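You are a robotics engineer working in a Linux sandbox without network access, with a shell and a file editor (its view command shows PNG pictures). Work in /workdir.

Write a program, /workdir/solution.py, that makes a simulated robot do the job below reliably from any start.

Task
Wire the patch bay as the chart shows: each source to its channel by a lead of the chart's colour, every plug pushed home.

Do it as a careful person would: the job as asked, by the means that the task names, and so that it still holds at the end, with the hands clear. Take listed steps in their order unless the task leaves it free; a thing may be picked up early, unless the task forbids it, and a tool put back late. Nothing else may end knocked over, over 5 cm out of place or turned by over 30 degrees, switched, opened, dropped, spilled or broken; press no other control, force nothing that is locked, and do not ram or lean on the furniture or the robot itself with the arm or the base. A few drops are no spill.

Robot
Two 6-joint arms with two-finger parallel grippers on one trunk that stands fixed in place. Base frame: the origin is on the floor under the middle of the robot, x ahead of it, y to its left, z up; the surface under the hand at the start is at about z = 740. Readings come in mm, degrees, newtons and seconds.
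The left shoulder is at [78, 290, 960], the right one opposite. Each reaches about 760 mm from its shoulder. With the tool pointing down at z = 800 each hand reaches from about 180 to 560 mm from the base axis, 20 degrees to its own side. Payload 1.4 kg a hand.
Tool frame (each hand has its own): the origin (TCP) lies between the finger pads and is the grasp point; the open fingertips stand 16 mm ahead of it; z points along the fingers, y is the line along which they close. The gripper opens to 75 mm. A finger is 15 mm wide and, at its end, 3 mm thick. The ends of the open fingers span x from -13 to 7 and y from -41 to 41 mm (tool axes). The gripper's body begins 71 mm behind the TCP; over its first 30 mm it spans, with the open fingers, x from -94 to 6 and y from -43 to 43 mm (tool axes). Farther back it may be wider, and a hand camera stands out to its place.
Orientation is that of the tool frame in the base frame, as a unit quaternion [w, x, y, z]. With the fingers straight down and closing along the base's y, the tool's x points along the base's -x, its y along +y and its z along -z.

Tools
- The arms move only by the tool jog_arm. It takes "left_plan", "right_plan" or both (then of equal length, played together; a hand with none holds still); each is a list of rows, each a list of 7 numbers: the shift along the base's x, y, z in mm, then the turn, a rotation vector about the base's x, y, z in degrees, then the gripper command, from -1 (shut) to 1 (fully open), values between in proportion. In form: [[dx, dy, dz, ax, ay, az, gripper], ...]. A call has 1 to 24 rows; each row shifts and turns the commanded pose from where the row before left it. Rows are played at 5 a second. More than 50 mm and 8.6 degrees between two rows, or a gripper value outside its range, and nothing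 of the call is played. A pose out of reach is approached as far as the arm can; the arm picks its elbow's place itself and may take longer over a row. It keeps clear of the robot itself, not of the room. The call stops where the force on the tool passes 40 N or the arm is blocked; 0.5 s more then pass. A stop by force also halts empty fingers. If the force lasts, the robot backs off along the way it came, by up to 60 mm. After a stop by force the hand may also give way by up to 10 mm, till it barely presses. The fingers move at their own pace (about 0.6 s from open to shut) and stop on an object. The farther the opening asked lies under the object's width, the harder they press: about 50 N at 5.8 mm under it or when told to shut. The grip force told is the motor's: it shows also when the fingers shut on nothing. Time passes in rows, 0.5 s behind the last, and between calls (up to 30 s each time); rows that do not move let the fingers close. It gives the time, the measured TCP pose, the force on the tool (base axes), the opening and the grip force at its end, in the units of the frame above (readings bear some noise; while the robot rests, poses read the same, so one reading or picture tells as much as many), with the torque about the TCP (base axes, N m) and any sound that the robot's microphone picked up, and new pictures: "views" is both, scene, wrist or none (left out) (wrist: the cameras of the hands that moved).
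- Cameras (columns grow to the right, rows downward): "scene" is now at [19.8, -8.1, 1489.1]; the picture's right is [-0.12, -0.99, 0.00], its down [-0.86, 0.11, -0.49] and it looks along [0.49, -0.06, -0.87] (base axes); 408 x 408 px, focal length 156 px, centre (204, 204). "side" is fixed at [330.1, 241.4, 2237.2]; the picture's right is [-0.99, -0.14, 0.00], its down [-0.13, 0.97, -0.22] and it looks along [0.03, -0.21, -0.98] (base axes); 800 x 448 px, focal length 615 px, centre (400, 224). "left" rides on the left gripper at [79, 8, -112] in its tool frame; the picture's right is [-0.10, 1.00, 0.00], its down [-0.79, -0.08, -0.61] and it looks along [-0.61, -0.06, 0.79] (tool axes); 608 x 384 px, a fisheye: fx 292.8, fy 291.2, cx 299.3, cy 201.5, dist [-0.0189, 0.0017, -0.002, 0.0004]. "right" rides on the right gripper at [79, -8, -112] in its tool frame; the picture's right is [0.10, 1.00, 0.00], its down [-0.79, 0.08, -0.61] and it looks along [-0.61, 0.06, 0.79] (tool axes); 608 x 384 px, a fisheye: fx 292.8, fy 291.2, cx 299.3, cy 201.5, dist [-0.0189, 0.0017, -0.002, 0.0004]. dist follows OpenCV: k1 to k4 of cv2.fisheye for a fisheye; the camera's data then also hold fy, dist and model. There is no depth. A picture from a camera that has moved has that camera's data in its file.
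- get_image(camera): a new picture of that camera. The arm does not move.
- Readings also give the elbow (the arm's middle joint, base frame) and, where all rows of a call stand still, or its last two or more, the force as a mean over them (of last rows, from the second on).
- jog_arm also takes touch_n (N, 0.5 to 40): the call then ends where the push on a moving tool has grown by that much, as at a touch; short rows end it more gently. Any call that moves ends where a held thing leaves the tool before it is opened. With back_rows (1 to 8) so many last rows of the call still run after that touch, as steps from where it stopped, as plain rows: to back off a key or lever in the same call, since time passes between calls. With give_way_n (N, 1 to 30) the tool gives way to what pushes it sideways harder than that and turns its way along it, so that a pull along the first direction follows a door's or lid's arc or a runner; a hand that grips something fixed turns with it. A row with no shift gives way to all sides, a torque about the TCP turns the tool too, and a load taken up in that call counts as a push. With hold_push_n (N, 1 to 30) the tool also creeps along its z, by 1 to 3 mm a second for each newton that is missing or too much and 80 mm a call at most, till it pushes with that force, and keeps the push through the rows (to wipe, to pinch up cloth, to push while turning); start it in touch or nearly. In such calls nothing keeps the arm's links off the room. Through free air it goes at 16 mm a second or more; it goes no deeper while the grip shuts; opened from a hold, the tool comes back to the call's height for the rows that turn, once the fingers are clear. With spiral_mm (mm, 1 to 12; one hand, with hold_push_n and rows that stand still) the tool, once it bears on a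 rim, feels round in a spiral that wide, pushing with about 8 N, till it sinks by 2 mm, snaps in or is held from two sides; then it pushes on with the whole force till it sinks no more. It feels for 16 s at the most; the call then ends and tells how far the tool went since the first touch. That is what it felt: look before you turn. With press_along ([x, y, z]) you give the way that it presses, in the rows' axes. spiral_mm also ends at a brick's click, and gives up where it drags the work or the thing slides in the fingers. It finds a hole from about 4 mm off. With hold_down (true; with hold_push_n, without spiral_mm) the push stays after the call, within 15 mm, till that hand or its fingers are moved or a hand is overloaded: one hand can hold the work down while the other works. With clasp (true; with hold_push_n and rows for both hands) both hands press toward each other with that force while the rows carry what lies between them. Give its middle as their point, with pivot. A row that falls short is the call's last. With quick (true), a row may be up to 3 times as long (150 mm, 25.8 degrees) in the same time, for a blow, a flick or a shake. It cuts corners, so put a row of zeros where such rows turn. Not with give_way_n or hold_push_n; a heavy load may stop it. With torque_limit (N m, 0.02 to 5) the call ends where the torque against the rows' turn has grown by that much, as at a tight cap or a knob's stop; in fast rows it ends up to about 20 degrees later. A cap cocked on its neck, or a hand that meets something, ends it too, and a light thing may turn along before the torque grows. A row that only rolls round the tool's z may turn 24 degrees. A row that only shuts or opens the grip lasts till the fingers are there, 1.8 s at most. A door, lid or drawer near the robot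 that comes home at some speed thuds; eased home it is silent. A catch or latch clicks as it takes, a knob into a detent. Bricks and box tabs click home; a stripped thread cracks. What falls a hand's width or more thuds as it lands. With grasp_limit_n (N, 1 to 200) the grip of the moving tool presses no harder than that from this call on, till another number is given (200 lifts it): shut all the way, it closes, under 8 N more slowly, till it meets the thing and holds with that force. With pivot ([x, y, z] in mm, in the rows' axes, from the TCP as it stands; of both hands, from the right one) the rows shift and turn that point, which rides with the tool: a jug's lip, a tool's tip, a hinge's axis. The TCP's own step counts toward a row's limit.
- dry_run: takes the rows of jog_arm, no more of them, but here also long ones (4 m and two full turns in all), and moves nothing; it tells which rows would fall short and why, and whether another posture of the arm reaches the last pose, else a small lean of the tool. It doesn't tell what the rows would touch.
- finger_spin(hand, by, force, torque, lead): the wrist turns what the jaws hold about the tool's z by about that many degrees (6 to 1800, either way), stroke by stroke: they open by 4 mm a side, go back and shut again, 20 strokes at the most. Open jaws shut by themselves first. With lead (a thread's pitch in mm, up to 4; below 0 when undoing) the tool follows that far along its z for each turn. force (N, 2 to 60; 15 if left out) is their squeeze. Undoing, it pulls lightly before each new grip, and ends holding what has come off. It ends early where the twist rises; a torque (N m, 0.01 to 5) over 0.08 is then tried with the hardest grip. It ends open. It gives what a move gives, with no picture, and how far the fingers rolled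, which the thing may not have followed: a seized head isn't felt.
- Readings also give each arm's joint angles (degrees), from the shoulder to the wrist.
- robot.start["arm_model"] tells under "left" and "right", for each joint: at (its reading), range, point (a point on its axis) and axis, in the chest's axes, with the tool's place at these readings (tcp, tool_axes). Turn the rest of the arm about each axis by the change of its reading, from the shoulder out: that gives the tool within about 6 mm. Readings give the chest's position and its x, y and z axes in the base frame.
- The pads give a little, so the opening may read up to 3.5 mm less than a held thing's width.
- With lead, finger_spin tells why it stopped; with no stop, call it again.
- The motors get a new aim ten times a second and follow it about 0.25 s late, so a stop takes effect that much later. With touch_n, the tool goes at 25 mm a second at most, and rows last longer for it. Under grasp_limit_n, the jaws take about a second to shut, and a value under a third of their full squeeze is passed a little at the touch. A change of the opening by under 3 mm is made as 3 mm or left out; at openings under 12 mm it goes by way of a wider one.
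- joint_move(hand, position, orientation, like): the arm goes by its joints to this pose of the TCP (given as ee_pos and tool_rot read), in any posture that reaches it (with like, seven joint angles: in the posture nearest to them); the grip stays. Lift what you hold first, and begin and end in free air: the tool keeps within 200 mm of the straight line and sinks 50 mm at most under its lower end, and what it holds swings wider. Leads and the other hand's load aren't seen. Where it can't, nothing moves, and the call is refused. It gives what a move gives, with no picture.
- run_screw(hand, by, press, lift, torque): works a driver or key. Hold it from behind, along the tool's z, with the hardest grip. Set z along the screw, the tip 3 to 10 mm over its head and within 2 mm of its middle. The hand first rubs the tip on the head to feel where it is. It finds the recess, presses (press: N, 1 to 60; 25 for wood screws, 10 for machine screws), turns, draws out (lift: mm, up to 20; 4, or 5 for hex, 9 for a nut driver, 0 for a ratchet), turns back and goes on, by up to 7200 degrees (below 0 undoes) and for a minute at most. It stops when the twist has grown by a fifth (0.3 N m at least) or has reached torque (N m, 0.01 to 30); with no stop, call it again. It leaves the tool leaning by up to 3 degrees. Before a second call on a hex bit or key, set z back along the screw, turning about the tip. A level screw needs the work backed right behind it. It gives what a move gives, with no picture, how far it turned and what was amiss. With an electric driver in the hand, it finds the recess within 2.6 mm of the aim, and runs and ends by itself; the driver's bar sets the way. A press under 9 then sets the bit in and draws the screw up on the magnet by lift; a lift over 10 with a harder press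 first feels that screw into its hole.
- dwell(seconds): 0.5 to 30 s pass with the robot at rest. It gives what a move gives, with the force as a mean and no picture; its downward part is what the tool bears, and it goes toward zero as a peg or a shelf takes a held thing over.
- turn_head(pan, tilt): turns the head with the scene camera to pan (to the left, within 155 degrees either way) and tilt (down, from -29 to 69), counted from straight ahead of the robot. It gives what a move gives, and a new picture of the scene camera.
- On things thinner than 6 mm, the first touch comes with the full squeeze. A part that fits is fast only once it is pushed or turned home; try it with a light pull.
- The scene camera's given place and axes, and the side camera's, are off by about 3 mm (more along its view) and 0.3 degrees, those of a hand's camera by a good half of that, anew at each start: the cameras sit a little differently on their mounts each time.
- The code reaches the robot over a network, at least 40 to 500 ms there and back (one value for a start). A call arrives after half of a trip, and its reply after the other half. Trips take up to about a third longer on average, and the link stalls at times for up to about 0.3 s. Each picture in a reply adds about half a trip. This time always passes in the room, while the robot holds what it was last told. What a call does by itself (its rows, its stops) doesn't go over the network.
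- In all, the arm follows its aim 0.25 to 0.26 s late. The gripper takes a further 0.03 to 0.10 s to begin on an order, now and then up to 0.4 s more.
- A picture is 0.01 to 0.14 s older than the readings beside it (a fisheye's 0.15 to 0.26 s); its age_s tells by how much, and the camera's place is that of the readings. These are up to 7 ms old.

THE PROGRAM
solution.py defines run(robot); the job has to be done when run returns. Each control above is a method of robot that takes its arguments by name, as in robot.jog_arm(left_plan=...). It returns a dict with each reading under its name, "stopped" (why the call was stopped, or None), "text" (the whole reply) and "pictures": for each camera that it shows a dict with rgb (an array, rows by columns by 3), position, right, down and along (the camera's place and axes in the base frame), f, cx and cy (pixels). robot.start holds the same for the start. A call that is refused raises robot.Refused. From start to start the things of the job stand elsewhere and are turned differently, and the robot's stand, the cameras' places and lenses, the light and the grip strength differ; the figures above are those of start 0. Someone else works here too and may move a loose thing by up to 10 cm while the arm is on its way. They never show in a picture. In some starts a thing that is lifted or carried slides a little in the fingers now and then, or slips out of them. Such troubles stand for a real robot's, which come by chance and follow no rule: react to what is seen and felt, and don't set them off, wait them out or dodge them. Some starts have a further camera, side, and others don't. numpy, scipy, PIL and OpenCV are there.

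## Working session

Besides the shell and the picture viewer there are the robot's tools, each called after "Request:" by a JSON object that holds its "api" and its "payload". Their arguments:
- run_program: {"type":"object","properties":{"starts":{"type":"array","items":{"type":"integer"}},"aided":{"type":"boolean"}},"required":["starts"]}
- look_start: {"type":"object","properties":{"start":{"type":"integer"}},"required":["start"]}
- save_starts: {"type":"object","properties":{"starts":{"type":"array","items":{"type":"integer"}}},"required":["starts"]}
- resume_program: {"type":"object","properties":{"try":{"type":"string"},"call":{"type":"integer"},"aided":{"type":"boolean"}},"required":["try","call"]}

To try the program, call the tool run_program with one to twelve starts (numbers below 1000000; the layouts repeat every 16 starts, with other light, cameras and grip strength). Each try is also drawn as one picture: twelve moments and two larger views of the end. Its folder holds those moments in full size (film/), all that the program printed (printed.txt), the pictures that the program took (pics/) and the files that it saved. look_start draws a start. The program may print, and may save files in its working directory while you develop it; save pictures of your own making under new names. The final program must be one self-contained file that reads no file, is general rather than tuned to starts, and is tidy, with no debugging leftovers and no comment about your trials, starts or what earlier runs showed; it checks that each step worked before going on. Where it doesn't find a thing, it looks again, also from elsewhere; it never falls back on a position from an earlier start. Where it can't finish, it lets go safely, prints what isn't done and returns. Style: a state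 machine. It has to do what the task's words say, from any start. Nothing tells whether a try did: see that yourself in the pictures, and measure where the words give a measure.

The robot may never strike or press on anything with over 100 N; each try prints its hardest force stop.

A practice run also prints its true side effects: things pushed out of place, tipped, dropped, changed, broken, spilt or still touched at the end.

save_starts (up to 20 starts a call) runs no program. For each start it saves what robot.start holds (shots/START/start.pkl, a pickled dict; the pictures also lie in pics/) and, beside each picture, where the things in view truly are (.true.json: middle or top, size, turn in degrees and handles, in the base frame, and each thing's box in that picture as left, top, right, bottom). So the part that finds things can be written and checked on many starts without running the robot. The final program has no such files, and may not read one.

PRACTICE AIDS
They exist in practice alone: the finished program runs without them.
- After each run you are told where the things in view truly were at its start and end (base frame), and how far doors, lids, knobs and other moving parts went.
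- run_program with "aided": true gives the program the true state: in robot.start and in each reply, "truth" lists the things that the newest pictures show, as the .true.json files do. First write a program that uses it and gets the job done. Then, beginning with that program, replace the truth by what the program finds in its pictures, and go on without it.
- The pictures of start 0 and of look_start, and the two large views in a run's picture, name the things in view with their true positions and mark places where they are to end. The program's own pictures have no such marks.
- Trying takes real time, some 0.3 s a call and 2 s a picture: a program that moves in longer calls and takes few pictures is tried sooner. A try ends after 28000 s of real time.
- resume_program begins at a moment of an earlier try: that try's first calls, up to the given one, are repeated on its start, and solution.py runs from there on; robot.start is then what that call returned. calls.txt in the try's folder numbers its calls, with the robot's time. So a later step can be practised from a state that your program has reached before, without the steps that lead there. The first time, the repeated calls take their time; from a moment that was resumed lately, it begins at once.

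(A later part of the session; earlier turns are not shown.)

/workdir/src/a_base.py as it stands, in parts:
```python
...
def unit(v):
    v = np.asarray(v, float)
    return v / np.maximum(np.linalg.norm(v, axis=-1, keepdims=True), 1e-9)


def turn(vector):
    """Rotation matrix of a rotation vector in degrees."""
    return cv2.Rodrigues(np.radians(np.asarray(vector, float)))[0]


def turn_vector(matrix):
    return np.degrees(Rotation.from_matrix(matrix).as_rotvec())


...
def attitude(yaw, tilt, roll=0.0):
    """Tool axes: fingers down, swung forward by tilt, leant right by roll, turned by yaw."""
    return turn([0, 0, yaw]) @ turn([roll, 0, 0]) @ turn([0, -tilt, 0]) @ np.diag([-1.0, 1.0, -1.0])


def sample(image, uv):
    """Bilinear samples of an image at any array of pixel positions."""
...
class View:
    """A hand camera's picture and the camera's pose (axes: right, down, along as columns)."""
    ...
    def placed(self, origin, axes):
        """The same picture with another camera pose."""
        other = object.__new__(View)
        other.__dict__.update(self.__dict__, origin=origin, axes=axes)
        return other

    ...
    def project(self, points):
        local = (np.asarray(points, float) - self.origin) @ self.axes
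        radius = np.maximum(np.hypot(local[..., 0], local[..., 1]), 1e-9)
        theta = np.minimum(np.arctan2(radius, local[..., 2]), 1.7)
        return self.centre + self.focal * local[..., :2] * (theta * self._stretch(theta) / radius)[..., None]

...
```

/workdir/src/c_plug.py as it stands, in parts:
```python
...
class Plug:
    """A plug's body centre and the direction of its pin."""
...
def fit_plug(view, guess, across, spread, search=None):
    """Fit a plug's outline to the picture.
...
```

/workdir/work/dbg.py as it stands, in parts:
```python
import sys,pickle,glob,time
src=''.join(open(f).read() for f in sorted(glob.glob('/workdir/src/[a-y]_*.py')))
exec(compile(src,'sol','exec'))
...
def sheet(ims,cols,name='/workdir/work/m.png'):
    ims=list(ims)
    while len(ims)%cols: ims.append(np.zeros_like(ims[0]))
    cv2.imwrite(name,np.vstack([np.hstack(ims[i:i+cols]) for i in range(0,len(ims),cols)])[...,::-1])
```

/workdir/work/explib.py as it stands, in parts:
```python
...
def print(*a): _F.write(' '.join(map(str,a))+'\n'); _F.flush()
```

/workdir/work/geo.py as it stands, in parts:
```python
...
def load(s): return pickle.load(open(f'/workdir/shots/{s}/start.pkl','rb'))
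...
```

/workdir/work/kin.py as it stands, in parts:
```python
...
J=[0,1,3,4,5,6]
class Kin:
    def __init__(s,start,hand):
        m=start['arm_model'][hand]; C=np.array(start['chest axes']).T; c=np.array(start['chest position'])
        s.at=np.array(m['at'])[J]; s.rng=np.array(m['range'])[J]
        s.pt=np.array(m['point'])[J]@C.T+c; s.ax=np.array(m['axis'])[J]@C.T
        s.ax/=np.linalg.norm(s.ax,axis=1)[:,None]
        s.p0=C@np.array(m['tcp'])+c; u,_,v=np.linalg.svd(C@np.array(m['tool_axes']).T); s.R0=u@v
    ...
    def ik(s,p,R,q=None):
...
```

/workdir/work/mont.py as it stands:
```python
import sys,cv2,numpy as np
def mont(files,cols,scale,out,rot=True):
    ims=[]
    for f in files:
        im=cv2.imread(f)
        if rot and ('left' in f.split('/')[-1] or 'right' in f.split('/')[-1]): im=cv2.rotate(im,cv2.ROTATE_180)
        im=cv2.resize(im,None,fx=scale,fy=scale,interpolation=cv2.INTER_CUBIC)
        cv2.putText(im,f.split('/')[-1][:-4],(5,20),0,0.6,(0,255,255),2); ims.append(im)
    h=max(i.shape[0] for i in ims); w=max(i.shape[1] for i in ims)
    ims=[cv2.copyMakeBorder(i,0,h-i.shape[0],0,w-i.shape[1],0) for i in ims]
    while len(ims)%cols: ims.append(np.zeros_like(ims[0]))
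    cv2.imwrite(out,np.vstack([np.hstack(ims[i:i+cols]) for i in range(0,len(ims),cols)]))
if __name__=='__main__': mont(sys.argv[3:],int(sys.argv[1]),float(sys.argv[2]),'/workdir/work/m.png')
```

View /workdir/start0/pics/000_side.png

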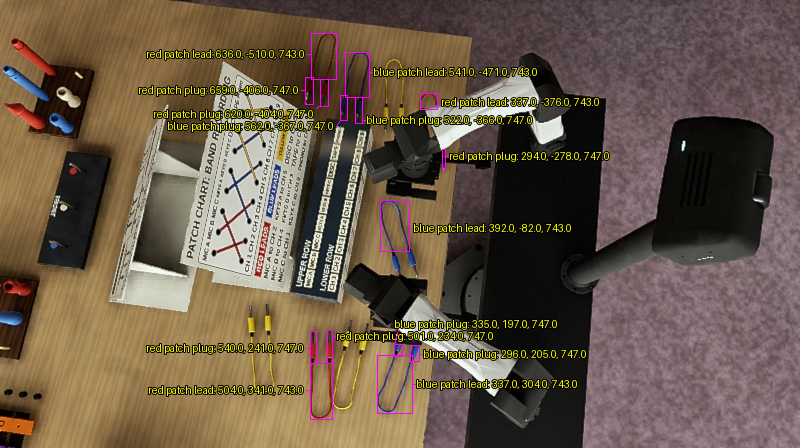

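```bash
cd /workdir; ls runs/004_start0/pics runs/004_start0; cat runs/004_start0/out.txt | cut -c1-200; python work/mont.py 2 1 start0/pics/000_left.png start0/pics/000_right.png runs/004_start0/pics/*right.png | head; cat shots/0/pics/000_side.true.json | head -c 2500
```

```text
runs/004_start0:
calls.txt
film
film.png
log.pkl
out.txt
pics
printed.txt
solution.py

runs/004_start0/pics:
000_left.json
000_left.png
000_right.json
000_right.png
000_scene.json
000_scene.png
000_side.json
000_side.png
002_right.json
002_right.png
004_right.json
004_right.png
005_right.json
005_right.png
006_right.json
006_right.png
007_right.json
007_right.png
009_right.json
009_right.png
011_right.json
011_right.png
013_right.json
013_right.png
014_right.json
014_right.png
014_scene.json
014_scene.png
015_right.json
015_right.png
015_scene.json
015_scene.png
016_left.json
016_left.png
017_side.json
017_side.png
018_right.json
018_right.png
019_left.json
019_left.png
020_right.json
020_right.png
022_left.json
022_left.png
024_left.json
024_left.png
025_right.json
025_right.png
027_left.json
027_left.png
028_right.json
028_right.png
028_scene.json
028_scene.png
029_left.json
029_left.png
030_side.json
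030_side.png
0 left  t 3.6 cmd [330. 150. 900.] err [ 0.8 -0.4  3. ] [0.6 0.1 0.4] F [2.0, -1.6, 1.8] w 0.0 36.9 None 2.3s
1 right  t 7.4 cmd [ 500. -330.  900.] err [-2.   1.1  4.9] [ 0.1 -0.6 -0.5] F [-7.9, -0.2, -0.8] w 75.1 0.0 None 3.3s
2 right  t 9.1 cmd [ 522. -375.  800.] err [-5.2 -1.6  1.9] [-0.7  0.7 -0.5] F [-2.4, 0.8, 0.7] w 52.9 0.0 None 1.9s
blobs [array([ 570.8, -368.7]), array([ 529.2, -370.4])]
3 right  t 10.9 cmd [ 529.2 -375.4  800. ] err [ 0.3 -2.4  5.2] [-1.2 -0.7 -0. ] F [-6.2, 2.8, 1.2] w 37.0 0.1 None 1.9s
4 right  t 12.3 cmd [ 529.2 -375.4  780. ] err [ 2.  -2.4 10.2] [-1.2 -0.9  0. ] F [-1.0, 1.1, 1.6] w 37.0 0.1 None 1.6s
blobs [array([ 566. , -377.1]), array([ 527.2, -379.9])]
5 right  t 13.5 cmd [ 525.2 -378.4  778. ] err [2.6 0.6 7.7] [-1.  -0.4  0.1] F [0.4, 1.4, 0.9] w 37.0 0.0 None 1.4s
6 right touch t 16.7 cmd [ 525.2 -378.4  743. ] err [ 4.5 -0.8 16. ] [-1.1 -0.9  0.1] F [-1.6, 0.7, 3.3] w 37.0 0.1 None 2.9s
t: 16.7
left_ee_pos: [331.0, 149.5, 903.0]
left_tool_rot: [0.195, 0.62, 0.743, -0.162]
left_wrist_force: [1.7, -1.0, 1.2]
left_torque: [0.06, 0.04, 0.07]
left_grip_width: 0.0
left_grip_force: 37.0
left_joint angles: [22.3, 1.0, 0.0, 122.1, 39.9, 65.6, -53.7]
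left_elbow: [82.8, 290.9, 1224.1]
right_ee_pos: [529.7, -379.2, 759.0]
right_tool_rot: [-0.211, 0.679, -0.674, -0.201]
right_wrist_force: [-1.6, 0.7, 3.3]
right_torque: [-0.09, 0.05, -0.01]
right_grip_width: 37.0
right_grip_force: 0.1
right_joint angles: [-16.2, 64.9, 0.0, 56.7, 68.2, 57.3, -109.5]
right_elbow: [309.0, -372.0, 1072.0]
right joints allow a turn about the tool's z of: [50.0, 0.0]
chest position: [0.1, -0.1, 959.8]
chest axes: [[1.0, 0.0, 0.0], [0.0, 1.0, 0.0], [0.0, 0.0, 1.0]]
head pan, tilt: [-7.1, 60.4]
7 right still t 18.0 cmd [ 525.2 -378.4  743. ] err [ 4.5 -0.8 16. ] [-1.1 -0.9  0.1] F [-1.3, 0.6, 3.9] w 37.0 0.1 None 0.9s
8 right grip t 19.7 cmd [ 525.2 -378.4  743. ] err [ 9.1 -1.4 15.6] [-1.1 -2.   0.3] F [-1.5, 0.4, 2.9] w 12.7 50.0 None 2.7s
9 right  t 20.9 cmd [ 525.2 -378.4  773. ] err [ -3.9   2.7 -10.9] [-0.1  1.   0.2] F [-0.1, 0.6, -0.7] w 12.4 49.7 None 2.7s
10 right  t 22.3 cmd [ 525.2 -378.4  853. ] err [-0.3  1.7 -9.2] [-0.2  0.5  0.2] F [0.3, 1.6, -2.3] w 12.4 50.0 None 3.5s
11 right  t 24.4 cmd [ 400. -300.  900.] err [-0.3 -0.3 -1.4] [0.7 0.  0.7] F [1.5, -2.3, 0.1] w 12.4 50.7 None 5.5s
12 pic left 
13 right  t 27.6 cmd [ 350. -200. 1000.] err [-1.7 -0.9 -8.7] [-0.3  0.9  0.5] F [0.3, -0.5, -2.5] w 12.4 49.9 None 6.2s
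14 pic left 
15 right  t 30.5 cmd [ 350. -200. 1100.] err [-1.3 -1.1 -2.4] [ 0.6 -0.2  0.5] F [-2.1, -3.0, -4.0] w 12.4 50.2 None 5.3s
16 pic left 
17 pic left 
18 right  t 36.5 cmd [ 350. -200.  950.] err [-1.  -0.8  1.8] [0.2 0.4 0.4] F [0.2, -0.4, 2.7] w 12.4 49.8 None 6.0s
19 pic left 
20 right  t 39.8 cmd [ 390. -150.  800.] err [-2.   0.   2.4] [0.6 0.3 0.5] F [-0.2, -0.7, 1.7] w 12.4 50.3 None 8.2s
21 pic left 
{"time_s": 0.0, "things": [{"name": "red patch lead", "centre": [504.0, 341.0, 743.0], "corners": [[480.0, 389.0, 742.0], [495.0, 270.0, 747.0], [535.0, 276.0, 747.0], [515.0, 396.0, 742.0]], "top_z": 747.0, "box": [310, 363, 332, 419]}, {"name": "red patch plug", "centre": [540.0, 241.0, 747.0], "size": [14.0, 14.0, 76.0], "yaw": 129.0, "tilt": 90, "foot_top_z": [740.0, 754.0], "box": [310, 331, 316, 363]}, {"name": "red patch plug", "centre": [501.0, 234.0, 747.0], "size": [14.0, 14.0, 76.0], "yaw": 145.0, "tilt": 90, "foot_top_z": [740.0, 754.0], "box": [327, 330, 332, 363]}, {"name": "red patch lead", "centre": [337.0, -376.0, 743.0], "corners": [[302.0, -313.0, 747.0], [335.0, -436.0, 742.0], [361.0, -431.0, 742.0], [341.0, -304.0, 747.0]], "top_z": 747.0, "box": [420, 93, 437, 109]}, {"name": "red patch plug", "centre": [333.0, -269.0, 747.0], "size": [14.0, 14.0, 76.0], "yaw": 132.0, "tilt": 90, "foot_top_z": [740.0, 754.0]}, {"name": "red patch plug", "centre": [294.0, -278.0, 747.0], "size": [14.0, 14.0, 76.0], "yaw": 159.0, "tilt": 90, "foot_top_z": [740.0, 754.0], "box": [442, 149, 445, 169]}, {"name": "red patch lead", "centre": [636.0, -510.0, 743.0], "corners": [[618.0, -567.0, 742.0], [645.0, -570.0, 742.0], [658.0, -442.0, 747.0], [618.0, -440.0, 747.0]], "top_z": 747.0, "box": [311, 33, 336, 79]}, {"name": "red patch plug", "centre": [659.0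, -406.0, 747.0], "size": [14.0, 14.0, 76.0], "yaw": 117.0, "tilt": 90, "foot_top_z": [740.0, 754.0], "box": [305, 77, 313, 104]}, {"name": "red patch plug", "centre": [620.0, -404.0, 747.0], "size": [14.0, 14.0, 76.0], "yaw": 144.0, "tilt": 90, "foot_top_z": [740.0, 754.0], "box": [320, 79, 328, 106]}, {"name": "blue patch lead", "centre": [337.0, 304.0, 743.0], "corners": [[303.0, 240.0, 747.0], [342.0, 232.0, 747.0], [367.0, 351.0, 742.0], [334.0, 361.0, 742.0]], "top_z": 747.0, "box": [377, 355, 412, 413]}, {"name": "blue patch plug", "centre": [335.0, 197.0, 747.0], "size": [14.0, 14.0, 76.0], "yaw": 0.0, "tilt": 90, "foot_top_z": [740.0, 754.0], "box": [394, 344, 402, 356]}, {"name": "blue patch plug", "centre": [296.0, 205.0, 747.0], "size": [14.0, 14.0, 76.0], "yaw": 110.0, "tilt": 90, "foot_top_z": [740.0, 754.0], "box": [410, 345, 419, 361]}, {"name": "blue patch lead", "centre": [541.0, -471.0, 743.0], "corners": [[526.0, -527.0, 742.0], [554.0, -526.0, 742.0], [562.0, -403.0, 747.0], [522.0, -402.0, 747.0]], "top_z": 747.0, "box": [345, 52, 369, 97]}, {"name": "blue patch plug", "centre": [56
```

```bash
cd /workdir; python work/mont.py 3 0.9 runs/004_start0/pics/{004,009,015,028}_right.png runs/004_start0/pics/{027,029}_left.png
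```

```text
(no output)
```

View /workdir/work/m.png

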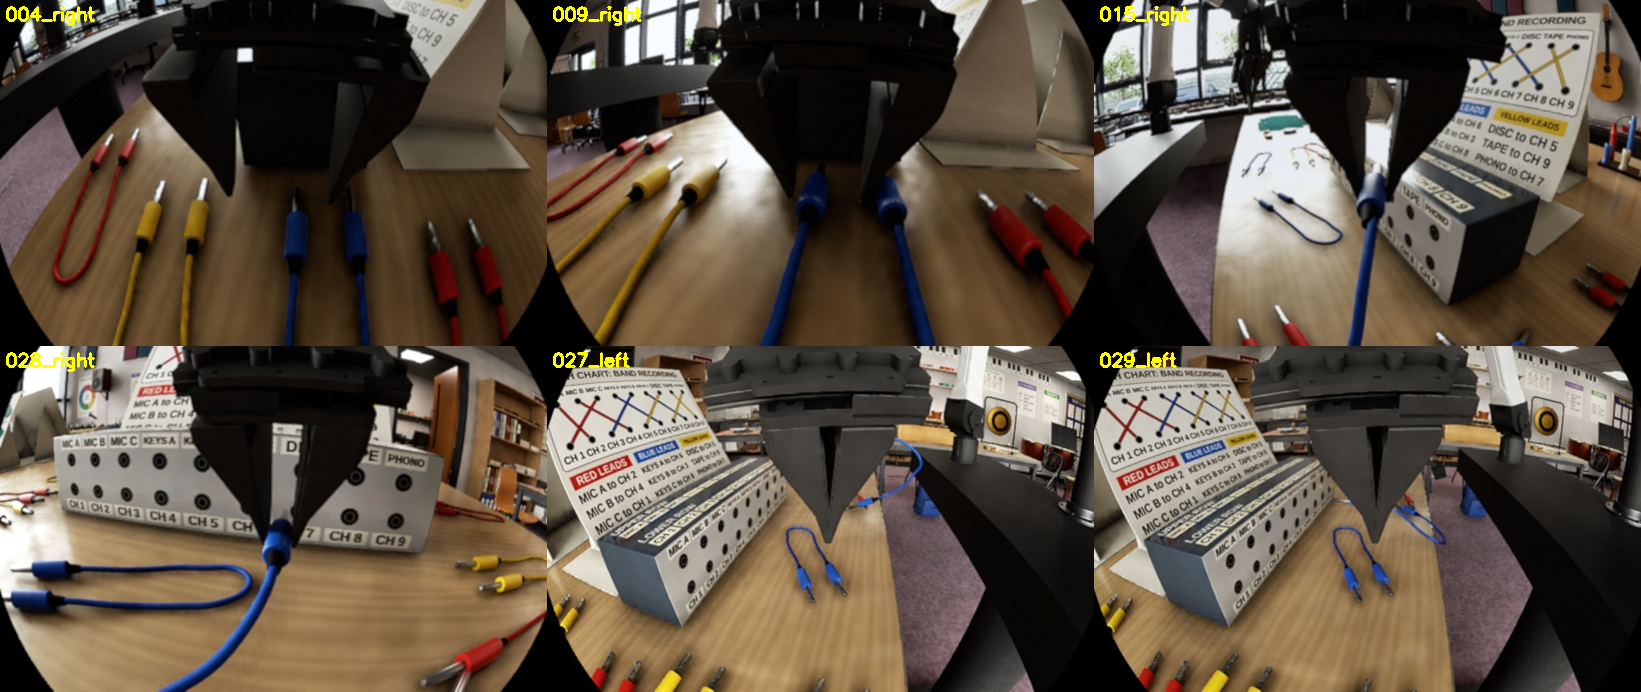

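```bash
cd /workdir; cat > work/t8.py <<'E'
import sys; sys.path.insert(0,'work')
from geo import *; from kin import *
np.set_printoptions(precision=1,suppress=True,linewidth=200)
S=load(0)
for h in ('right','left'):
    K=Kin(S,h); print(h,K.rng.tolist()); print(K.pt,K.ax.round(2),K.at,K.p0)
    for x in (400,480):
      for yaw in (-8,8):
        for z in (780,):
            ok=[]
            for y in range(-460,461,10):
                q,e=K.ik(np.array([x,y,z]),attitude(yaw,35))
                if e<0.5 and (np.minimum(q-K.rng[:,0],K.rng[:,1]-q)>3).all(): ok.append((y,q))
            print(x,yaw,z,ok[0][0],ok[0][1],ok[-1][0],ok[-1][1])
E
python work/t8.py
```

```text
right [[-148.0, 173.0], [-88.0, 118.0], [2.0, 175.0], [-88.0, 88.0], [2.0, 178.0], [-118.0, 118.0]]
[[  60.2 -300.1  918.9]
 [  77.5 -290.1  959.8]
 [ 132.3 -258.3 1216.1]
 [ 349.7 -132.6 1239.2]
 [ 383.8 -112.7 1165.2]
 [ 349.5 -132.3 1129.9]] [[ 0.   0.   1. ]
 [-0.5  0.9  0. ]
 [-0.5  0.9  0. ]
 [-0.5  0.9  0. ]
 [-0.9 -0.5  0. ]
 [-0.   0.  -1. ]] [30.  13.9 84.6 81.5 89.3 29.4] [ 304.6 -131.5  999.2]
400 -8 780 -460 [-28.4  23.2 132.7  -9.2  78.5 -16.9] 160 [ 59.   74.9  32.3  57.4 121.9  62.6]
400 8 780 -460 [-30.9  24.6 129.1  -2.4  68.9 -33.5] 190 [ 59.7  76.3  30.4  49.9 116.8  46.1]
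480 -8 780 -460 [-22.8  34.3 113.5  -1.9  81.6 -12.2] 120 [ 49.9  84.3  13.8  61.4 119.1  52.5]
480 8 780 -460 [-25.   35.6 110.3   3.7  71.8 -28. ] 140 [ 50.1  76.6  30.3  45.7 112.6  36.5]
left [[-148.0, 173.0], [-88.0, 118.0], [2.0, 175.0], [-88.0, 88.0], [2.0, 178.0], [-118.0, 118.0]]
[[  60.   299.9  918.9]
 [  77.6  290.3  959.8]
 [ 123.4  265.4 1218.6]
 [ 344.2  145.4 1238.9]
 [ 378.8  126.7 1164.9]
 [ 343.9  145.2 1129.6]] [[ 0.   0.  -1. ]
 [ 0.5  0.9  0. ]
 [ 0.5  0.9  0. ]
 [ 0.5  0.9  0. ]
 [ 0.9 -0.5 -0. ]
 [ 0.   0.   1. ]] [28.5 11.4 87.7 81.  89.5 28. ] [299.2 144.7 998.9]
400 -8 780 -190 [ 59.7  76.3  30.5  49.8 116.8  46.1] 460 [-30.9  24.7 129.1  -2.4  68.9 -33.5]
400 8 780 -160 [ 59.   74.9  32.4  57.4 121.9  62.6] 460 [-28.3  23.2 132.6  -9.2  78.5 -16.9]
480 -8 780 -140 [ 50.1  76.7  30.1  45.7 112.6  36.5] 460 [-25.   35.7 110.2   3.7  71.8 -28. ]
480 8 780 -120 [ 49.9  84.4  13.7  61.3 119.   52.5] 460 [-22.8  34.3 113.4  -1.8  81.6 -12.2]
```

```bash
cd /workdir; cat work/e2.py; cat > work/t9.py <<'E'
exec(open('/workdir/work/dbg.py').read())
ims=[]
for s in (0,6,11):
    C=pickle.load(open(f'work/cal{s}.pkl','rb')); L=pickle.load(open(f'runs/003_start{s}/log.pkl','rb'))
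    full=[c for c in C if c[2][0]>=16]
    print(s,[(c[0],int(c[2][0])) for c in C])
    for c in [full[0],C[5]]:
        v=View(L[c[0]]['pictures']['right']); R,t=c[2][2:4]; print(R.T@(v.origin-t))
        Y,Z=np.meshgrid(np.arange(230,-230,-1/3),np.arange(102,-5,-1/3))
        ims.append(sample(v.rgb,v.project(np.stack([0*Y,Y,Z],-1)@R.T+t)))
sheet(ims[:4],1)
E
python work/t9.py
```

```text
def run(robot):
    L=Arm(robot,'left'); R=Arm(robot,'right')
    rng=np.random.default_rng(1)
    L.go([300,330,980],attitude(0,30),hold=2)
    R.go([330,-100,900],attitude(0,35),g=-0.62,hold=2,views='wrist')
    for d in ([0,4,0],[0,4,0],[0,4,0],[0,4,0],[0,-4,0],[0,-4,0],[0,-4,0],[0,-4,0],[0,0,4],[0,0,4],[0,0,4],[0,0,-4],[0,0,-4],[0,0,-4],[4,0,0],[4,0,0],[4,0,0],[-4,0,0],[-4,0,0],[-4,0,0]):
        R.go(R.p+d,hold=1,views='wrist',tag='small')
    for i in range(26):
        p=np.array([rng.uniform(310,400),rng.uniform(-380,40),rng.uniform(830,920)])
        aim=np.degrees(np.arctan2(-80-p[1],600-p[0]))
        R.go(p,attitude(aim+rng.uniform(-25,25),rng.uniform(15,50),rng.uniform(-15,15)),hold=1,views='wrist',tag='big')
    dump()
0 [(1, 16), (2, 16), (3, 16), (4, 16), (5, 16), (6, 17), (7, 17), (8, 16), (9, 16), (10, 16), (11, 16), (12, 16), (13, 16), (14, 16), (15, 16), (16, 16), (17, 16), (18, 16), (19, 16), (20, 16), (21, 16), (22, 16), (23, 17), (24, 13), (25, 14), (26, 17), (27, 9), (28, 14), (29, 17), (30, 14), (31, 10), (32, 9), (33, 11), (34, 16), (35, 18), (36, 17), (37, 16), (38, 13), (39, 18), (40, 15), (41, 13), (42, 16), (43, 12), (44, 18), (45, 12), (46, 16), (47, 6)]
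[-276.42  -38.88  196.7 ]
[-277.26  -25.03  196.46]
6 [(1, 17), (2, 16), (3, 16), (4, 16), (5, 16), (6, 16), (7, 16), (8, 16), (9, 16), (10, 16), (11, 16), (12, 17), (13, 18), (14, 18), (15, 16), (16, 18), (17, 18), (18, 18), (19, 18), (20, 18), (21, 18), (22, 16), (23, 17), (24, 14), (25, 13), (26, 16), (27, 14), (28, 15), (29, 13), (30, 16), (31, 16), (32, 16), (33, 15), (34, 16), (35, 18), (36, 16), (37, 12), (38, 14), (39, 18), (40, 13), (41, 12), (42, 16), (43, 10), (44, 18), (45, 12), (46, 15), (47, 11)]
[-308.81   97.59  200.42]
[-302.91  113.1   199.27]
11 [(1, 18), (2, 18), (3, 18), (4, 18), (5, 18), (6, 18), (7, 18), (8, 18), (9, 18), (10, 18), (11, 18), (12, 18), (13, 18), (14, 18), (15, 18), (16, 18), (17, 18), (18, 18), (19, 18), (20, 18), (21, 18), (22, 16), (23, 18), (24, 16), (25, 16), (26, 18), (27, 11), (28, 16), (29, 18), (30, 14), (31, 12), (32, 11), (33, 15), (34, 18), (35, 18), (36, 14), (37, 17), (38, 17), (39, 18), (40, 16), (41, 12), (42, 18), (43, 12), (44, 14), (45, 15), (46, 16), (47, 9)]
[-262.07   50.79  203.09]
[-265.31   61.65  193.94]
```

View /workdir/work/m.png

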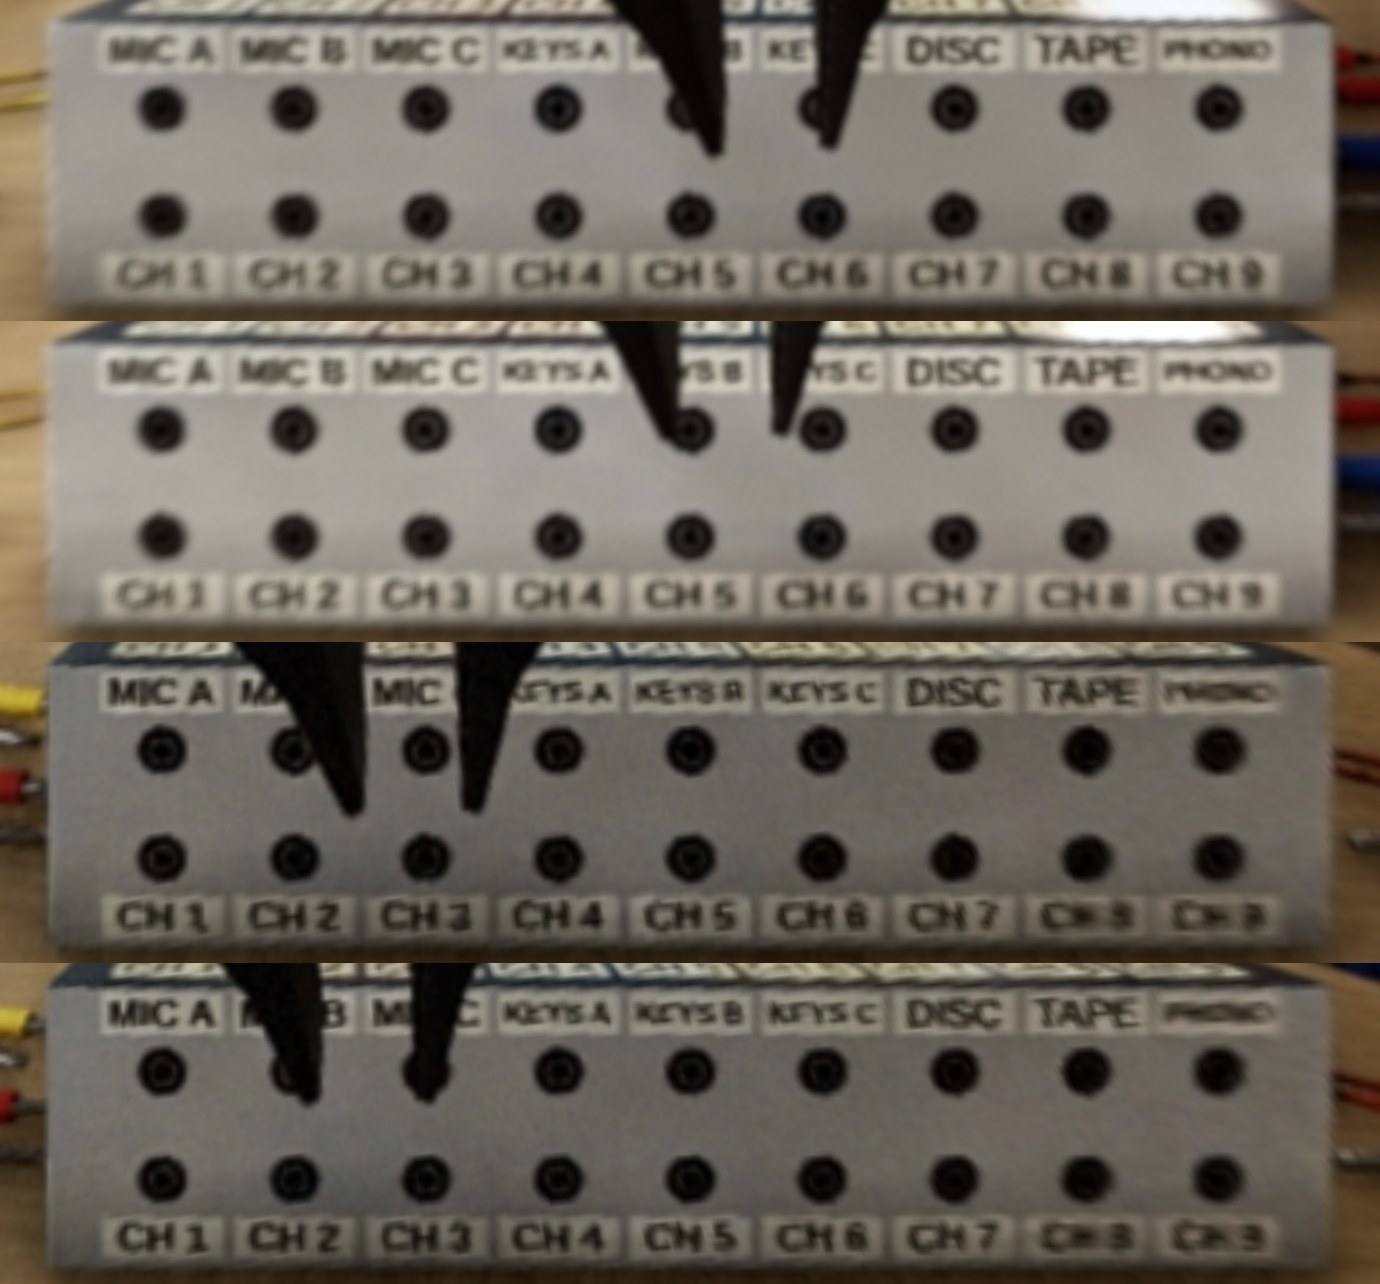

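```bash
cd /workdir; tail -5 runs/004_start0/calls.txt | cut -c1-200
cat > src/b_arm.py <<'E'


# ---------------------------------------------------------------------------
# Arms
# ---------------------------------------------------------------------------

def quaternion_matrix(q):
    return Rotation.from_quat([q[1], q[2], q[3], q[0]]).as_matrix()


class Chain:
    """An arm's kinematics, from the model that the robot gives."""

    USED = [0, 1, 3, 4, 5, 6]       # of the seven angles in a reading, one never moves

    def __init__(self, start, hand):
        model = start["arm_model"][hand]
        chest, middle = np.array(start["chest axes"], float).T, np.array(start["chest position"], float)
        self.zero = np.array(model["at"], float)[self.USED]
        self.low, self.high = np.array(model["range"], float)[self.USED].T
        self.points = np.array(model["point"], float)[self.USED] @ chest.T + middle
        self.axes = unit(np.array(model["axis"], float)[self.USED] @ chest.T)
        self.tcp = chest @ np.array(model["tcp"], float) + middle
        u, _, v = np.linalg.svd(chest @ np.array(model["tool_axes"], float).T)
        self.tool = u @ v

    def links(self, joints):
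        """Tool position and axes, and each joint's point and axis."""
        rotation, shift = np.eye(3), np.zeros(3)
        points, axes = np.empty((6, 3)), np.empty((6, 3))
        for i in range(6):
            points[i], axes[i] = rotation @ self.points[i] + shift, rotation @ self.axes[i]
            step = turn(axes[i] * (joints[i] - self.zero[i]))
            rotation, shift = step @ rotation, step @ (shift - points[i]) + points[i]
        return rotation @ self.tcp + shift, rotation @ self.tool, points, axes

    def pose(self, joints):
        return self.links(joints)[:2]

    def jacobian(self, joints, point=None):
        """Shift of a point on the tool (mm) and turn of the tool (degrees) per degree of each joint."""
        position, _, points, axes = self.links(joints)
        lever = (position if point is None else point) - points
        return np.vstack([np.radians(np.cross(axes, lever).T), axes.T])

    def solve(self, position, rotation, seed, margin=0.0):
        """Joint angles near seed for a tool pose, or None where there are none."""
        joints, scale = np.array(seed, float), np.repeat([1.0, 3.0], 3)
        for _ in range(40):
            here, axes, points, hinges = self.links(joints)
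            error = np.concatenate([position - here, turn_vector(rotation @ axes.T)]) * scale
            if np.linalg.norm(error) < 0.02:
                return joints
            slope = np.vstack([np.radians(np.cross(hinges, here - points).T), hinges.T]) * scale[:, None]
            step = np.linalg.solve(slope.T @ slope + 0.005 * np.eye(6), slope.T @ error)
            step *= min(1.0, 25.0 / np.abs(step).max())
            moved = np.clip(joints + step, self.low + margin, self.high - margin)
            if np.abs(moved - joints).max() < 1e-3:
                break
            joints = moved
        return None
E
cat > work/xlib.py <<'E'
import pickle,time
np.set_printoptions(precision=2,suppress=True,linewidth=200)
_F=open('out.txt','w')
def print(*a): _F.write(' '.join(map(str,a))+'\n'); _F.flush()
LOG=[]
def dump(): pickle.dump(LOG,open('log.pkl','wb'))
class XArm:
    def __init__(s,robot,hand,p,R,g):
        s.r=robot; s.h=hand; s.c=Chain(START,hand); s.aim=s.c.solve(np.array(p,float),R,s.c.zero); s.g=g
    def play(s,qs,tag='',pic=False,g=None,**kw):
        rows=[]; s.g=s.g if g is None else g
        for q in qs:
            p0,R0=s.c.pose(s.aim); p1,R1=s.c.pose(q); rows.append([float(x) for x in [*(p1-p0),*turn_vector(R1@R0.T),s.g]]); s.aim=np.array(q)
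        if pic: kw['views']='wrist'
        o=s.r.jog_arm(**{s.h+'_plan':rows},**kw); return s.note(o,tag)
    def note(s,o,tag):
        s.q=np.array(o[s.h+'_joint angles'])[Chain.USED]; s.p=np.array(o[s.h+'_ee_pos']); s.R=quaternion_matrix(o[s.h+'_tool_rot'])
        s.q=s.c.solve(s.p,s.R,s.q)
        F=np.array(o.get(s.h+'_mean force',o[s.h+'_wrist_force'])); T=np.array(o[s.h+'_torque']); J=s.c.jacobian(s.q)
        tau=-(np.degrees(J[:3]).T@F/1000+J[3:].T@T)
        extra=[l for l in o['text'].split('\n') if l.split(':')[0] not in o or 'sound' in l]
        print(len(LOG),tag,'t',o['t'],'p',s.p,'lag',s.aim-s.q,'tau',tau,'F',F,'w',o[s.h+'_grip_width'],o['stopped'],extra or '')
        LOG.append(dict(o,hand=s.h,tag=tag,aim=s.aim.copy(),q=s.q.copy(),tau=tau))
        if s.h in o['pictures']: s.view=View(o['pictures'][s.h])
        return o
    def line(s,q,n,hold=2): return [s.aim+(q-s.aim)*(k+1)/n for k in range(n)]+[q]*hold
    def shifted(s,d,w=(0,0,0),q=None):
        q=s.aim if q is None else q; p,R=s.c.pose(q); return s.c.solve(p+d,turn(w)@R,q)
def blobs(rgb):
    g=rgb.astype(np.float32).mean(2); out=[]
    bg=cv2.morphologyEx(g,cv2.MORPH_CLOSE,cv2.getStructuringElement(cv2.MORPH_ELLIPSE,(37,37)))
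    n,lab,st,cen=cv2.connectedComponentsWithStats((g/np.maximum(bg,1)<0.6).astype(np.uint8))
    for i in range(1,n):
        x,y,w,h,a=st[i]
        if a<12 or a>900 or max(w,h)>2.5*min(w,h): continue
        m=(lab[y:y+h,x:x+w]==i).astype(np.uint8)
        c,_=cv2.findContours(m,cv2.RETR_EXTERNAL,cv2.CHAIN_APPROX_NONE); m=cv2.drawContours(m,c,-1,1,-1)
        M=cv2.moments(m,True); A=M['m00']; det=(M['mu20']*M['mu02']-M['mu11']**2)/A**2
        if det<=0 or A/(4*np.pi*np.sqrt(det))<0.95: continue
        out.append((x+M['m10']/A,y+M['m01']/A))
    return np.array(out)
def gridfit(v,R,t):
    from scipy.optimize import least_squares
    B=blobs(v.rgb)
    def sc(R,t): return np.exp(-np.linalg.norm(v.project(JACKS@R.T+t)[:,None]-B[None],axis=2).min(1)**2/72).sum()
    R,t=max(((turn([a,0,0])@R,t+[x,y,z]) for a in (-3,0,3) for x in (-12,0,12) for y in range(-16,17,4) for z in range(-16,17,4)),key=lambda h:sc(*h))
    for gate in (14,8,4,2):
        d=np.linalg.norm(v.project(JACKS@R.T+t)[:,None]-B[None],axis=2); ok=d.min(1)<gate; m=B[d.argmin(1)[ok]]
        f=lambda x:np.r_[(v.project(JACKS[ok]@(turn(x[3:])@R).T+t+x[:3])-m).ravel(),x[3:]*0.01]
        s=least_squares(f,np.zeros(6),loss='soft_l1',f_scale=0.5); R=turn(s.x[3:])@R; t=t+s.x[:3]
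    print('  grid',ok.sum(),'%.2f'%np.sqrt(np.mean(s.fun[:-3]**2)),t,turn_vector(R))
    return R,t
def inhand(a):
    v=a.view; v=v.placed(a.R.T@(v.origin-a.p),a.R.T@v.axes); A=attitude(0,35)
    g=Plug('blue',A.T@[5,0,-10],A.T@[1,0,0])
    p=fit_plug(v,g,np.array([0,1.,0]),(8,2,3,1,5),(np.arange(-12,13,3),(-2,0,2),np.arange(-6,7,1.5),(0,),np.arange(-10,11,5)))
    print('  plug',A@p.centre,np.degrees(A@p.axis)[1:],'tip',A@p.tip,'%.2f'%p.quality); return p
E
cat > work/e4.py <<'E'
def measure(a,B):
    B[:]=gridfit(a.view,*B); h=inhand(a); p=h.moved(a.R,a.p).moved(B[0].T,-B[0].T@B[1])
    print('  in bay: tip',p.tip,'ang',np.degrees(p.axis[1:])); return p,h
def servo(a,B,goal,n=4):
    for k in range(n+1):
        p,h=measure(a,B); e=goal-p.tip
        if k==n or (k and np.linalg.norm(e[1:])<0.4 and abs(e[0])<2): break
        Rb=B[0].T@a.R; w=np.degrees(np.cross(p.axis,[1,0,0])); w[0]=-np.degrees(np.arcsin(Rb[2,1]))
        if np.linalg.norm(w)<1 and k: w*=0
        tip=a.R@h.tip+a.p; J=a.c.jacobian(a.q,tip); dq=np.linalg.solve(J,np.r_[B[0]@e,B[0]@w])
        if k==0:
            pp=tip+B[0]@e-turn(B[0]@w)@a.R@h.tip; q=a.c.solve(pp,turn(B[0]@w)@a.R,a.q); J=a.c.jacobian(q)
        d=np.linalg.solve(J,np.r_[B[0][:,0],0,0,0]); s=np.sign(d)
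        q=q+s*DB if k==0 else a.aim+dq
        back=q-8*d-s*(2*DB+LASH+0.3)
        a.play(a.line(back,2 if k else 6,1)+[back+(q-back)*f for f in (.35,.65,.85,.95,1,1,1)],'runup',True)
    return p,h
DB=np.array([0.45,0.9,0.85,0.7,0.7,0.5]); LASH=np.array([.2,.15,.1,.5,.9,1.5])
def run(robot):
    try:
        a=XArm(robot,'right',[390,-150,800],attitude(0,35),-1); a.play([a.aim]*2,'start',True)
        B=[turn([0,0,-3]),np.array([480,-85,740.])]
        servo(a,B,np.array([-6,-66,66.]),2); home=a.aim.copy()
        for x in (6,6,6,6,6): a.play(a.line(a.shifted(B[0][:,0]*x),2,3),'press',True); measure(a,B)
        a.play(a.line(home,4,2),'back',True)
        servo(a,B,np.array([-6,-88,66.]),4)
        for x in (6,6,8,8,8,6,6): a.play(a.line(a.shifted(B[0][:,0]*x),2,3),'insert',True); measure(a,B)
    finally: dump()
E
cat > work/mk.py <<'E'
import sys,pickle,glob
s=''.join(open(f).read() for f in sorted(glob.glob('/workdir/src/[a-y]_*.py')))
S=pickle.load(open(f'/workdir/shots/{sys.argv[1]}/start.pkl','rb'))
s+='\nSTART='+repr({k:S[k] for k in ('arm_model','chest axes','chest position')})+'\n'
for f in sys.argv[2:]: s+=open(f).read()
open('/workdir/solution.py','w').write(s)
E
python work/mk.py 0 work/xlib.py work/e4.py; python -c "
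import os; os.chdir('/tmp'); exec(open('/workdir/solution.py').read())"
```

```text
21 36.5 s jog_arm
22 36.8 s get_image
23 39.8 s jog_arm
24 40.1 s get_image
25 40.4 s get_image
```

Request:
{"api": "resume_program", "payload": {"try": "004_start0", "call": 25}}

```text
start 0: the program ran to its end; ended at 85 s after 20 calls; force stops 0; side effects: wp blue lead b is still touched; picture: runs/005_start0/film.png
truly, at the start (base frame, mm): red patch lead middle [504.0, 341.0, 743.0]; red patch plug middle [540.0, 241.0, 747.0], turned 129.0 degrees; red patch plug middle [501.0, 234.0, 747.0], turned 145.0 degrees; red patch lead middle [337.0, -376.0, 743.0]; red patch plug middle [333.0, -269.0, 747.0], turned 132.0 degrees; red patch plug middle [294.0, -278.0, 747.0], turned 159.0 degrees; red patch lead middle [636.0, -510.0, 743.0]; red patch plug middle [659.0, -406.0, 747.0], turned 117.0 degrees; red patch plug middle [620.0, -404.0, 747.0], turned 144.0 degrees; blue patch lead middle [337.0, 304.0, 743.0]; blue patch plug middle [335.0, 197.0, 747.0], turned 0.0 degrees; blue patch plug middle [296.0, 205.0, 747.0], turned 110.0 degrees; blue patch lead middle [541.0, -471.0, 743.0]; blue patch plug middle [562.0, -367.0, 747.0], turned 15.0 degrees; blue patch plug middle [522.0, -366.0, 747.0], turned 108.0 degrees; blue patch lead middle [392.0, -82.0, 743.0]
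truly, at the end (base frame, mm): red patch lead middle [504.0, 341.0, 743.0]; red patch plug middle [540.0, 241.0, 747.0], turned 129.0 degrees; red patch plug middle [501.0, 234.0, 747.0], turned 145.0 degrees; red patch lead middle [337.0, -376.0, 743.0]; red patch plug middle [334.0, -270.0, 747.0], turned -176.0 degrees; red patch plug middle [294.0, -278.0, 747.0], turned 28.0 degrees; red patch lead middle [636.0, -510.0, 743.0]; red patch plug middle [659.0, -406.0, 747.0], turned 117.0 degrees; red patch plug middle [620.0, -404.0, 747.0], turned 144.0 degrees; blue patch lead middle [337.0, 304.0, 743.0]; blue patch plug middle [335.0, 197.0, 747.0], turned 0.0 degrees; blue patch plug middle [296.0, 205.0, 747.0], turned 110.0 degrees; blue patch lead middle [328.0, -155.0, 770.0]; blue patch plug middle [451.0, -170.0, 812.0], turned 113.0 degrees; blue patch lead middle [392.0, -82.0, 743.0]; blue patch plug middle [368.0, 22.0, 747.0], turned 39.0 degrees
```

```bash
cd /workdir; cut -c1-230 runs/005_start0/out.txt; ls runs/005_start0/pics | grep right.png | tr '\n' ' '
```

```text
0 start t 41.7 p [ 387.9 -150.1  802.5] lag [ 0.25  0.89 -0.38 -0.42  0.95  0.35] tau [ 0.33  0.34 -0.08 -0.17 -0.19  0.15] F [-0.5  -1.47  1.75] w 12.4 None 
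  grid 12 0.09 [476.76 -73.15 753.48] [ 1.38 -1.35 -0.67]
  plug [  0.25   0.09 -10.63] [0.09 1.18] tip [47.24  0.16 -9.66] 0.67
  in bay: tip [-39.83 -75.75  41.91] ang [ 1.29 -0.49]
1 runup t 45.4 p [ 419.8 -140.4  826.8] lag [-0.37  1.04 -1.07  0.68 -0.26 -0.35] tau [-0.14 -0.51 -1.71 -0.98  0.03 -0.  ] F [-4.57 -1.44  0.14] w 12.4 None 
  grid 15 0.11 [478.91 -75.74 752.72] [ 1.38 -1.24 -0.79]
  plug [-2.09  0.2  -9.29] [0.   0.14] tip [44.91  0.2  -9.18] 0.66
  in bay: tip [-11.91 -63.17  66.66] ang [ 0.32 -1.19]
2 runup t 48.2 p [ 424.3 -142.7  825.3] lag [-0.77  1.2  -1.44  0.97 -1.04 -0.83] tau [-0.13 -0.51 -1.6  -0.9  -0.01  0.05] F [-4.2  -1.38  0.03] w 12.4 None 
  grid 15 0.11 [479.09 -76.06 752.67] [ 1.36 -1.27 -0.83]
  plug [-1.44  0.15 -9.76] [0.21 0.35] tip [45.56  0.32 -9.47] 0.65
  in bay: tip [ -6.59 -65.68  66.07] ang [-0.16  0.56]
3 press t 50.1 p [ 430.5 -142.7  825.3] lag [-0.75  1.14 -1.43  1.02 -1.03 -0.81] tau [-0.16 -0.4  -1.52 -0.88  0.05  0.01] F [-4.25 -1.29  0.32] w 12.4 None 
  grid 15 0.10 [479.24 -76.4  752.46] [ 1.32 -1.34 -0.83]
  plug [ -1.4    0.15 -10.08] [0.21 0.96] tip [45.59  0.32 -9.3 ] 0.66
  in bay: tip [ -0.44 -65.3   66.27] ang [-0.16  1.1 ]
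4 press t 52.0 p [ 432.5 -143.5  823.2] lag [-0.66  1.08 -1.42  0.03 -0.35 -0.47] tau [-0.35 -0.41 -1.82 -1.07  0.08 -0.01] F [-5.5  -1.19  0.65] w 12.4 None 
  grid 15 0.10 [479.48 -76.75 752.46] [ 1.33 -1.31 -0.86]
  plug [-1.69  0.11 -9.91] [-0.11  0.86] tip [45.3   0.02 -9.2 ] 0.66
  in bay: tip [  0.78 -65.67  63.3 ] ang [ 0.08 -0.17]
5 press t 53.9 p [ 433.1 -143.9  821. ] lag [-0.78  1.14 -1.62 -0.98  0.07 -0.38] tau [-0.44 -0.42 -2.13 -1.31  0.09  0.02] F [-6.58 -1.38  1.09] w 12.4 None 
  grid 15 0.11 [480.18 -77.33 752.48] [ 1.29 -1.39 -0.95]
  plug [-2.1  -0.16 -9.57] [-0.41 -0.03] tip [44.9 -0.5 -9.6] 0.64
  in bay: tip [  0.19 -65.84  59.72] ang [ 0.24 -2.34]
6 press t 55.7 p [ 433.7 -144.5  819.3] lag [-0.89  1.31 -1.91 -1.93  0.37 -0.47] tau [-0.75 -0.41 -2.43 -1.52  0.24 -0.03] F [-7.97 -1.1   1.49] w 12.4 None 
  grid 15 0.09 [479.9  -77.4  752.39] [ 1.3  -1.38 -0.9 ]
  plug [-3.33  0.32 -9.24] [-0.35 -0.77] tip [43.67  0.03 -9.87] 0.63
  in bay: tip [ -0.5  -65.78  57.06] ang [ 0.41 -4.16]
7 press t 57.6 p [ 434.2 -144.8  816.7] lag [-1.02  1.28 -2.15 -2.82  0.75 -0.36] tau [-0.83 -0.48 -2.71 -1.71  0.26 -0.02] F [-8.83 -1.24  1.68] w 12.4 None 
  grid 15 0.09 [480.88 -77.61 752.33] [ 1.31 -1.54 -0.95]
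  plug [  5.09   0.42 -12.78] [0.44 3.32] tip [ 52.01   0.79 -10.05] 0.62
  in bay: tip [  7.16 -64.77  52.77] ang [ 1.68 -1.45]
8 back t 59.7 p [ 425.4 -146.2  815.3] lag [ 0.33 -1.19  0.38 -0.71  0.63  0.43] tau [ 0.21 -0.16  0.98  0.66 -0.02  0.02] F [ 3.98  0.93 -1.73] w 12.4 None 
  grid 15 0.10 [478.39 -73.9  753.94] [ 1.36 -1.38 -0.65]
  plug [  1.02   0.18 -10.96] [0.52 1.9 ] tip [47.99  0.6  -9.41] 0.66
  in bay: tip [ -3.14 -70.75  52.77] ang [ 0.75 -0.66]
9 runup t 63.4 p [ 420.  -162.8  827.2] lag [-0.59  1.21 -1.41  1.05 -0.65 -0.63] tau [-0.24 -0.53 -1.72 -0.97  0.09  0.03] F [-4.63 -1.08  0.06] w 12.4 None 
  grid 16 0.11 [478.98 -76.6  752.96] [ 1.24 -1.26 -0.76]
  plug [ -1.07  -0.18 -10.46] [0.44 1.07] tip [45.92  0.18 -9.59] 0.63
  in bay: tip [-10.57 -85.36  66.42] ang [ 0.09 -0.64]
10 runup t 66.2 p [ 424.3 -165.4  827.2] lag [-0.65  1.34 -1.53  1.13 -0.72 -0.66] tau [-0.16 -0.41 -1.47 -0.84  0.04 -0.03] F [-4.14 -0.89  0.18] w 12.4 None 
  grid 16 0.10 [479.04 -76.91 753.12] [ 1.21 -1.32 -0.82]
  plug [  0.72   0.11 -10.83] [0.36 1.62] tip [47.7   0.41 -9.5 ] 0.63
  in bay: tip [ -4.34 -87.42  66.3 ] ang [ 0.08 -0.03]
11 runup t 69.1 p [ 422.6 -165.8  826.4] lag [-0.63  1.18 -1.33  0.88 -0.63 -0.69] tau [-0.2  -0.43 -1.61 -0.93  0.04  0.  ] F [-4.56 -0.96  0.33] w 12.4 None 
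  grid 16 0.09 [479.14 -76.8  753.26] [ 1.17 -1.36 -0.82]
  plug [  1.09   0.27 -11.01] [0.33 1.69] tip [48.07  0.54 -9.63] 0.64
  in bay: tip [ -5.79 -87.89  65.04] ang [ 0.04 -0.23]
12 runup t 72.0 p [ 422.8 -166.1  828. ] lag [-0.6   1.26 -1.31  0.89 -0.65 -0.63] tau [-0.22 -0.5  -1.59 -0.92  0.06  0.01] F [-4.3  -0.88  0.09] w 12.4 None 
  grid 16 0.09 [478.9  -77.07 752.99] [ 1.21 -1.26 -0.76]
  plug [  1.95   0.08 -11.25] [0.32 2.26] tip [48.91  0.35 -9.4 ] 0.64
  in bay: tip [ -4.64 -88.02  67.23] ang [-0.02  0.56]
13 insert t 73.9 p [ 428.6 -166.9  827.3] lag [-0.48  1.22 -1.52  1.18 -0.58 -0.54] tau [-0.3  -0.27 -1.38 -0.81  0.09 -0.03] F [-4.33 -0.6   0.55] w 12.4 None 
  grid 16 0.10 [479.33 -76.99 753.05] [ 1.22 -1.42 -0.77]
  plug [  2.55   0.38 -11.52] [0.38 2.56] tip [49.5   0.69 -9.42] 0.64
  in bay: tip [  1.53 -88.49  66.34] ang [0.04 0.69]
14 insert t 75.8 p [ 432.8 -166.5  827.2] lag [-0.59  1.3  -1.56  0.78 -0.48 -0.59] tau [-0.22 -0.43 -1.65 -0.97  0.08 -0.04] F [-4.78 -0.93  0.36] w 12.4 None 
  grid 16 0.10 [479.08 -77.31 752.93] [ 1.15 -1.29 -0.82]
  plug [  0.1    0.16 -10.84] [0.47 2.19] tip [47.06  0.55 -9.05] 0.67
  in bay: tip [  3.39 -87.84  66.3 ] ang [0.29 0.09]
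15 insert t 77.6 p [ 438.9 -166.3  825.6] lag [-0.64  1.14 -1.65  0.58 -0.32 -0.62] tau [-0.39 -0.61 -1.75 -1.    0.14 -0.04] F [-4.79 -0.47 -0.11] w 12.4 None 
  grid 16 0.09 [479.63 -77.76 752.62] [ 1.15 -1.51 -0.81]
  plug [ -1.55   0.17 -10.08] [0.43 2.05] tip [45.42  0.52 -8.4 ] 0.64
  in bay: tip [  7.44 -87.09  65.17] ang [ 0.35 -0.74]
16 insert t 79.5 p [ 442.6 -166.3  825.7] lag [-0.87  1.46 -1.83 -0.36 -0.38 -0.8 ] tau [-0.58 -0.25 -1.97 -1.25  0.18 -0.02] F [-6.69 -0.66  1.37] w 12.4 None 
  grid 16 0.11 [480.08 -78.06 752.56] [ 1.18 -1.59 -0.81]
  plug [  0.21  -0.02 -10.38] [0.54 2.81] tip [47.15  0.43 -8.07] 0.63
  in bay: tip [ 12.39 -86.82  64.92] ang [ 0.5  -0.78]
17 insert t 81.4 p [ 444.  -166.9  826.3] lag [-1.04  1.87 -1.68 -2.48 -0.17 -0.7 ] tau [-0.79  0.59 -2.17 -1.63  0.17 -0.03] F [-9.8  -1.09  4.32] w 12.4 None 
  grid 16 0.09 [480.76 -78.56 752.  ] [ 1.17 -1.47 -0.88]
  plug [ -1.27  -0.08 -10.08] [0.45 2.33] tip [45.69  0.29 -8.17] 0.67
  in bay: tip [ 11.33 -86.85  64.87] ang [ 0.8  -2.68]
18 insert t 83.3 p [ 444.5 -167.2  826.3] lag [-1.21  2.35 -2.13 -3.36 -0.07 -0.85] tau [-1.05  0.96 -2.36 -1.85  0.19 -0.03] F [-11.72  -1.04   5.6 ] w 12.4 None 
  grid 16 0.13 [481.18 -78.82 751.73] [ 1.18 -1.52 -0.86]
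  plug [ -0.8   -0.03 -10.43] [0.57 3.18] tip [46.13  0.44 -7.82] 0.66
  in bay: tip [ 11.73 -86.7   64.78] ang [ 0.97 -2.71]
19 insert t 85.2 p [ 445.1 -167.5  826.2] lag [-1.3   2.38 -1.71 -5.39  0.22 -0.92] tau [-1.19  1.2  -2.6  -2.21  0.24 -0.05] F [-13.21  -1.07   6.86] w 12.4 None 
  grid 16 0.08 [481.61 -79.05 751.59] [ 1.14 -1.56 -0.79]
  plug [  0.95   0.11 -11.21] [0.48 5.04] tip [47.77  0.5  -7.08] 0.70
  in bay: tip [ 13.21 -86.69  64.04] ang [ 0.97 -2.45]
033_right.png 035_right.png 036_right.png 038_right.png 039_right.png 040_right.png 042_right.png 043_right.png 044_right.png 046_right.png 047_right.png 049_right.png 050_right.png 052_right.png 053_right.png 054_right.png 056_right.png 057_right.png 058_right.png 060_right.png 
```

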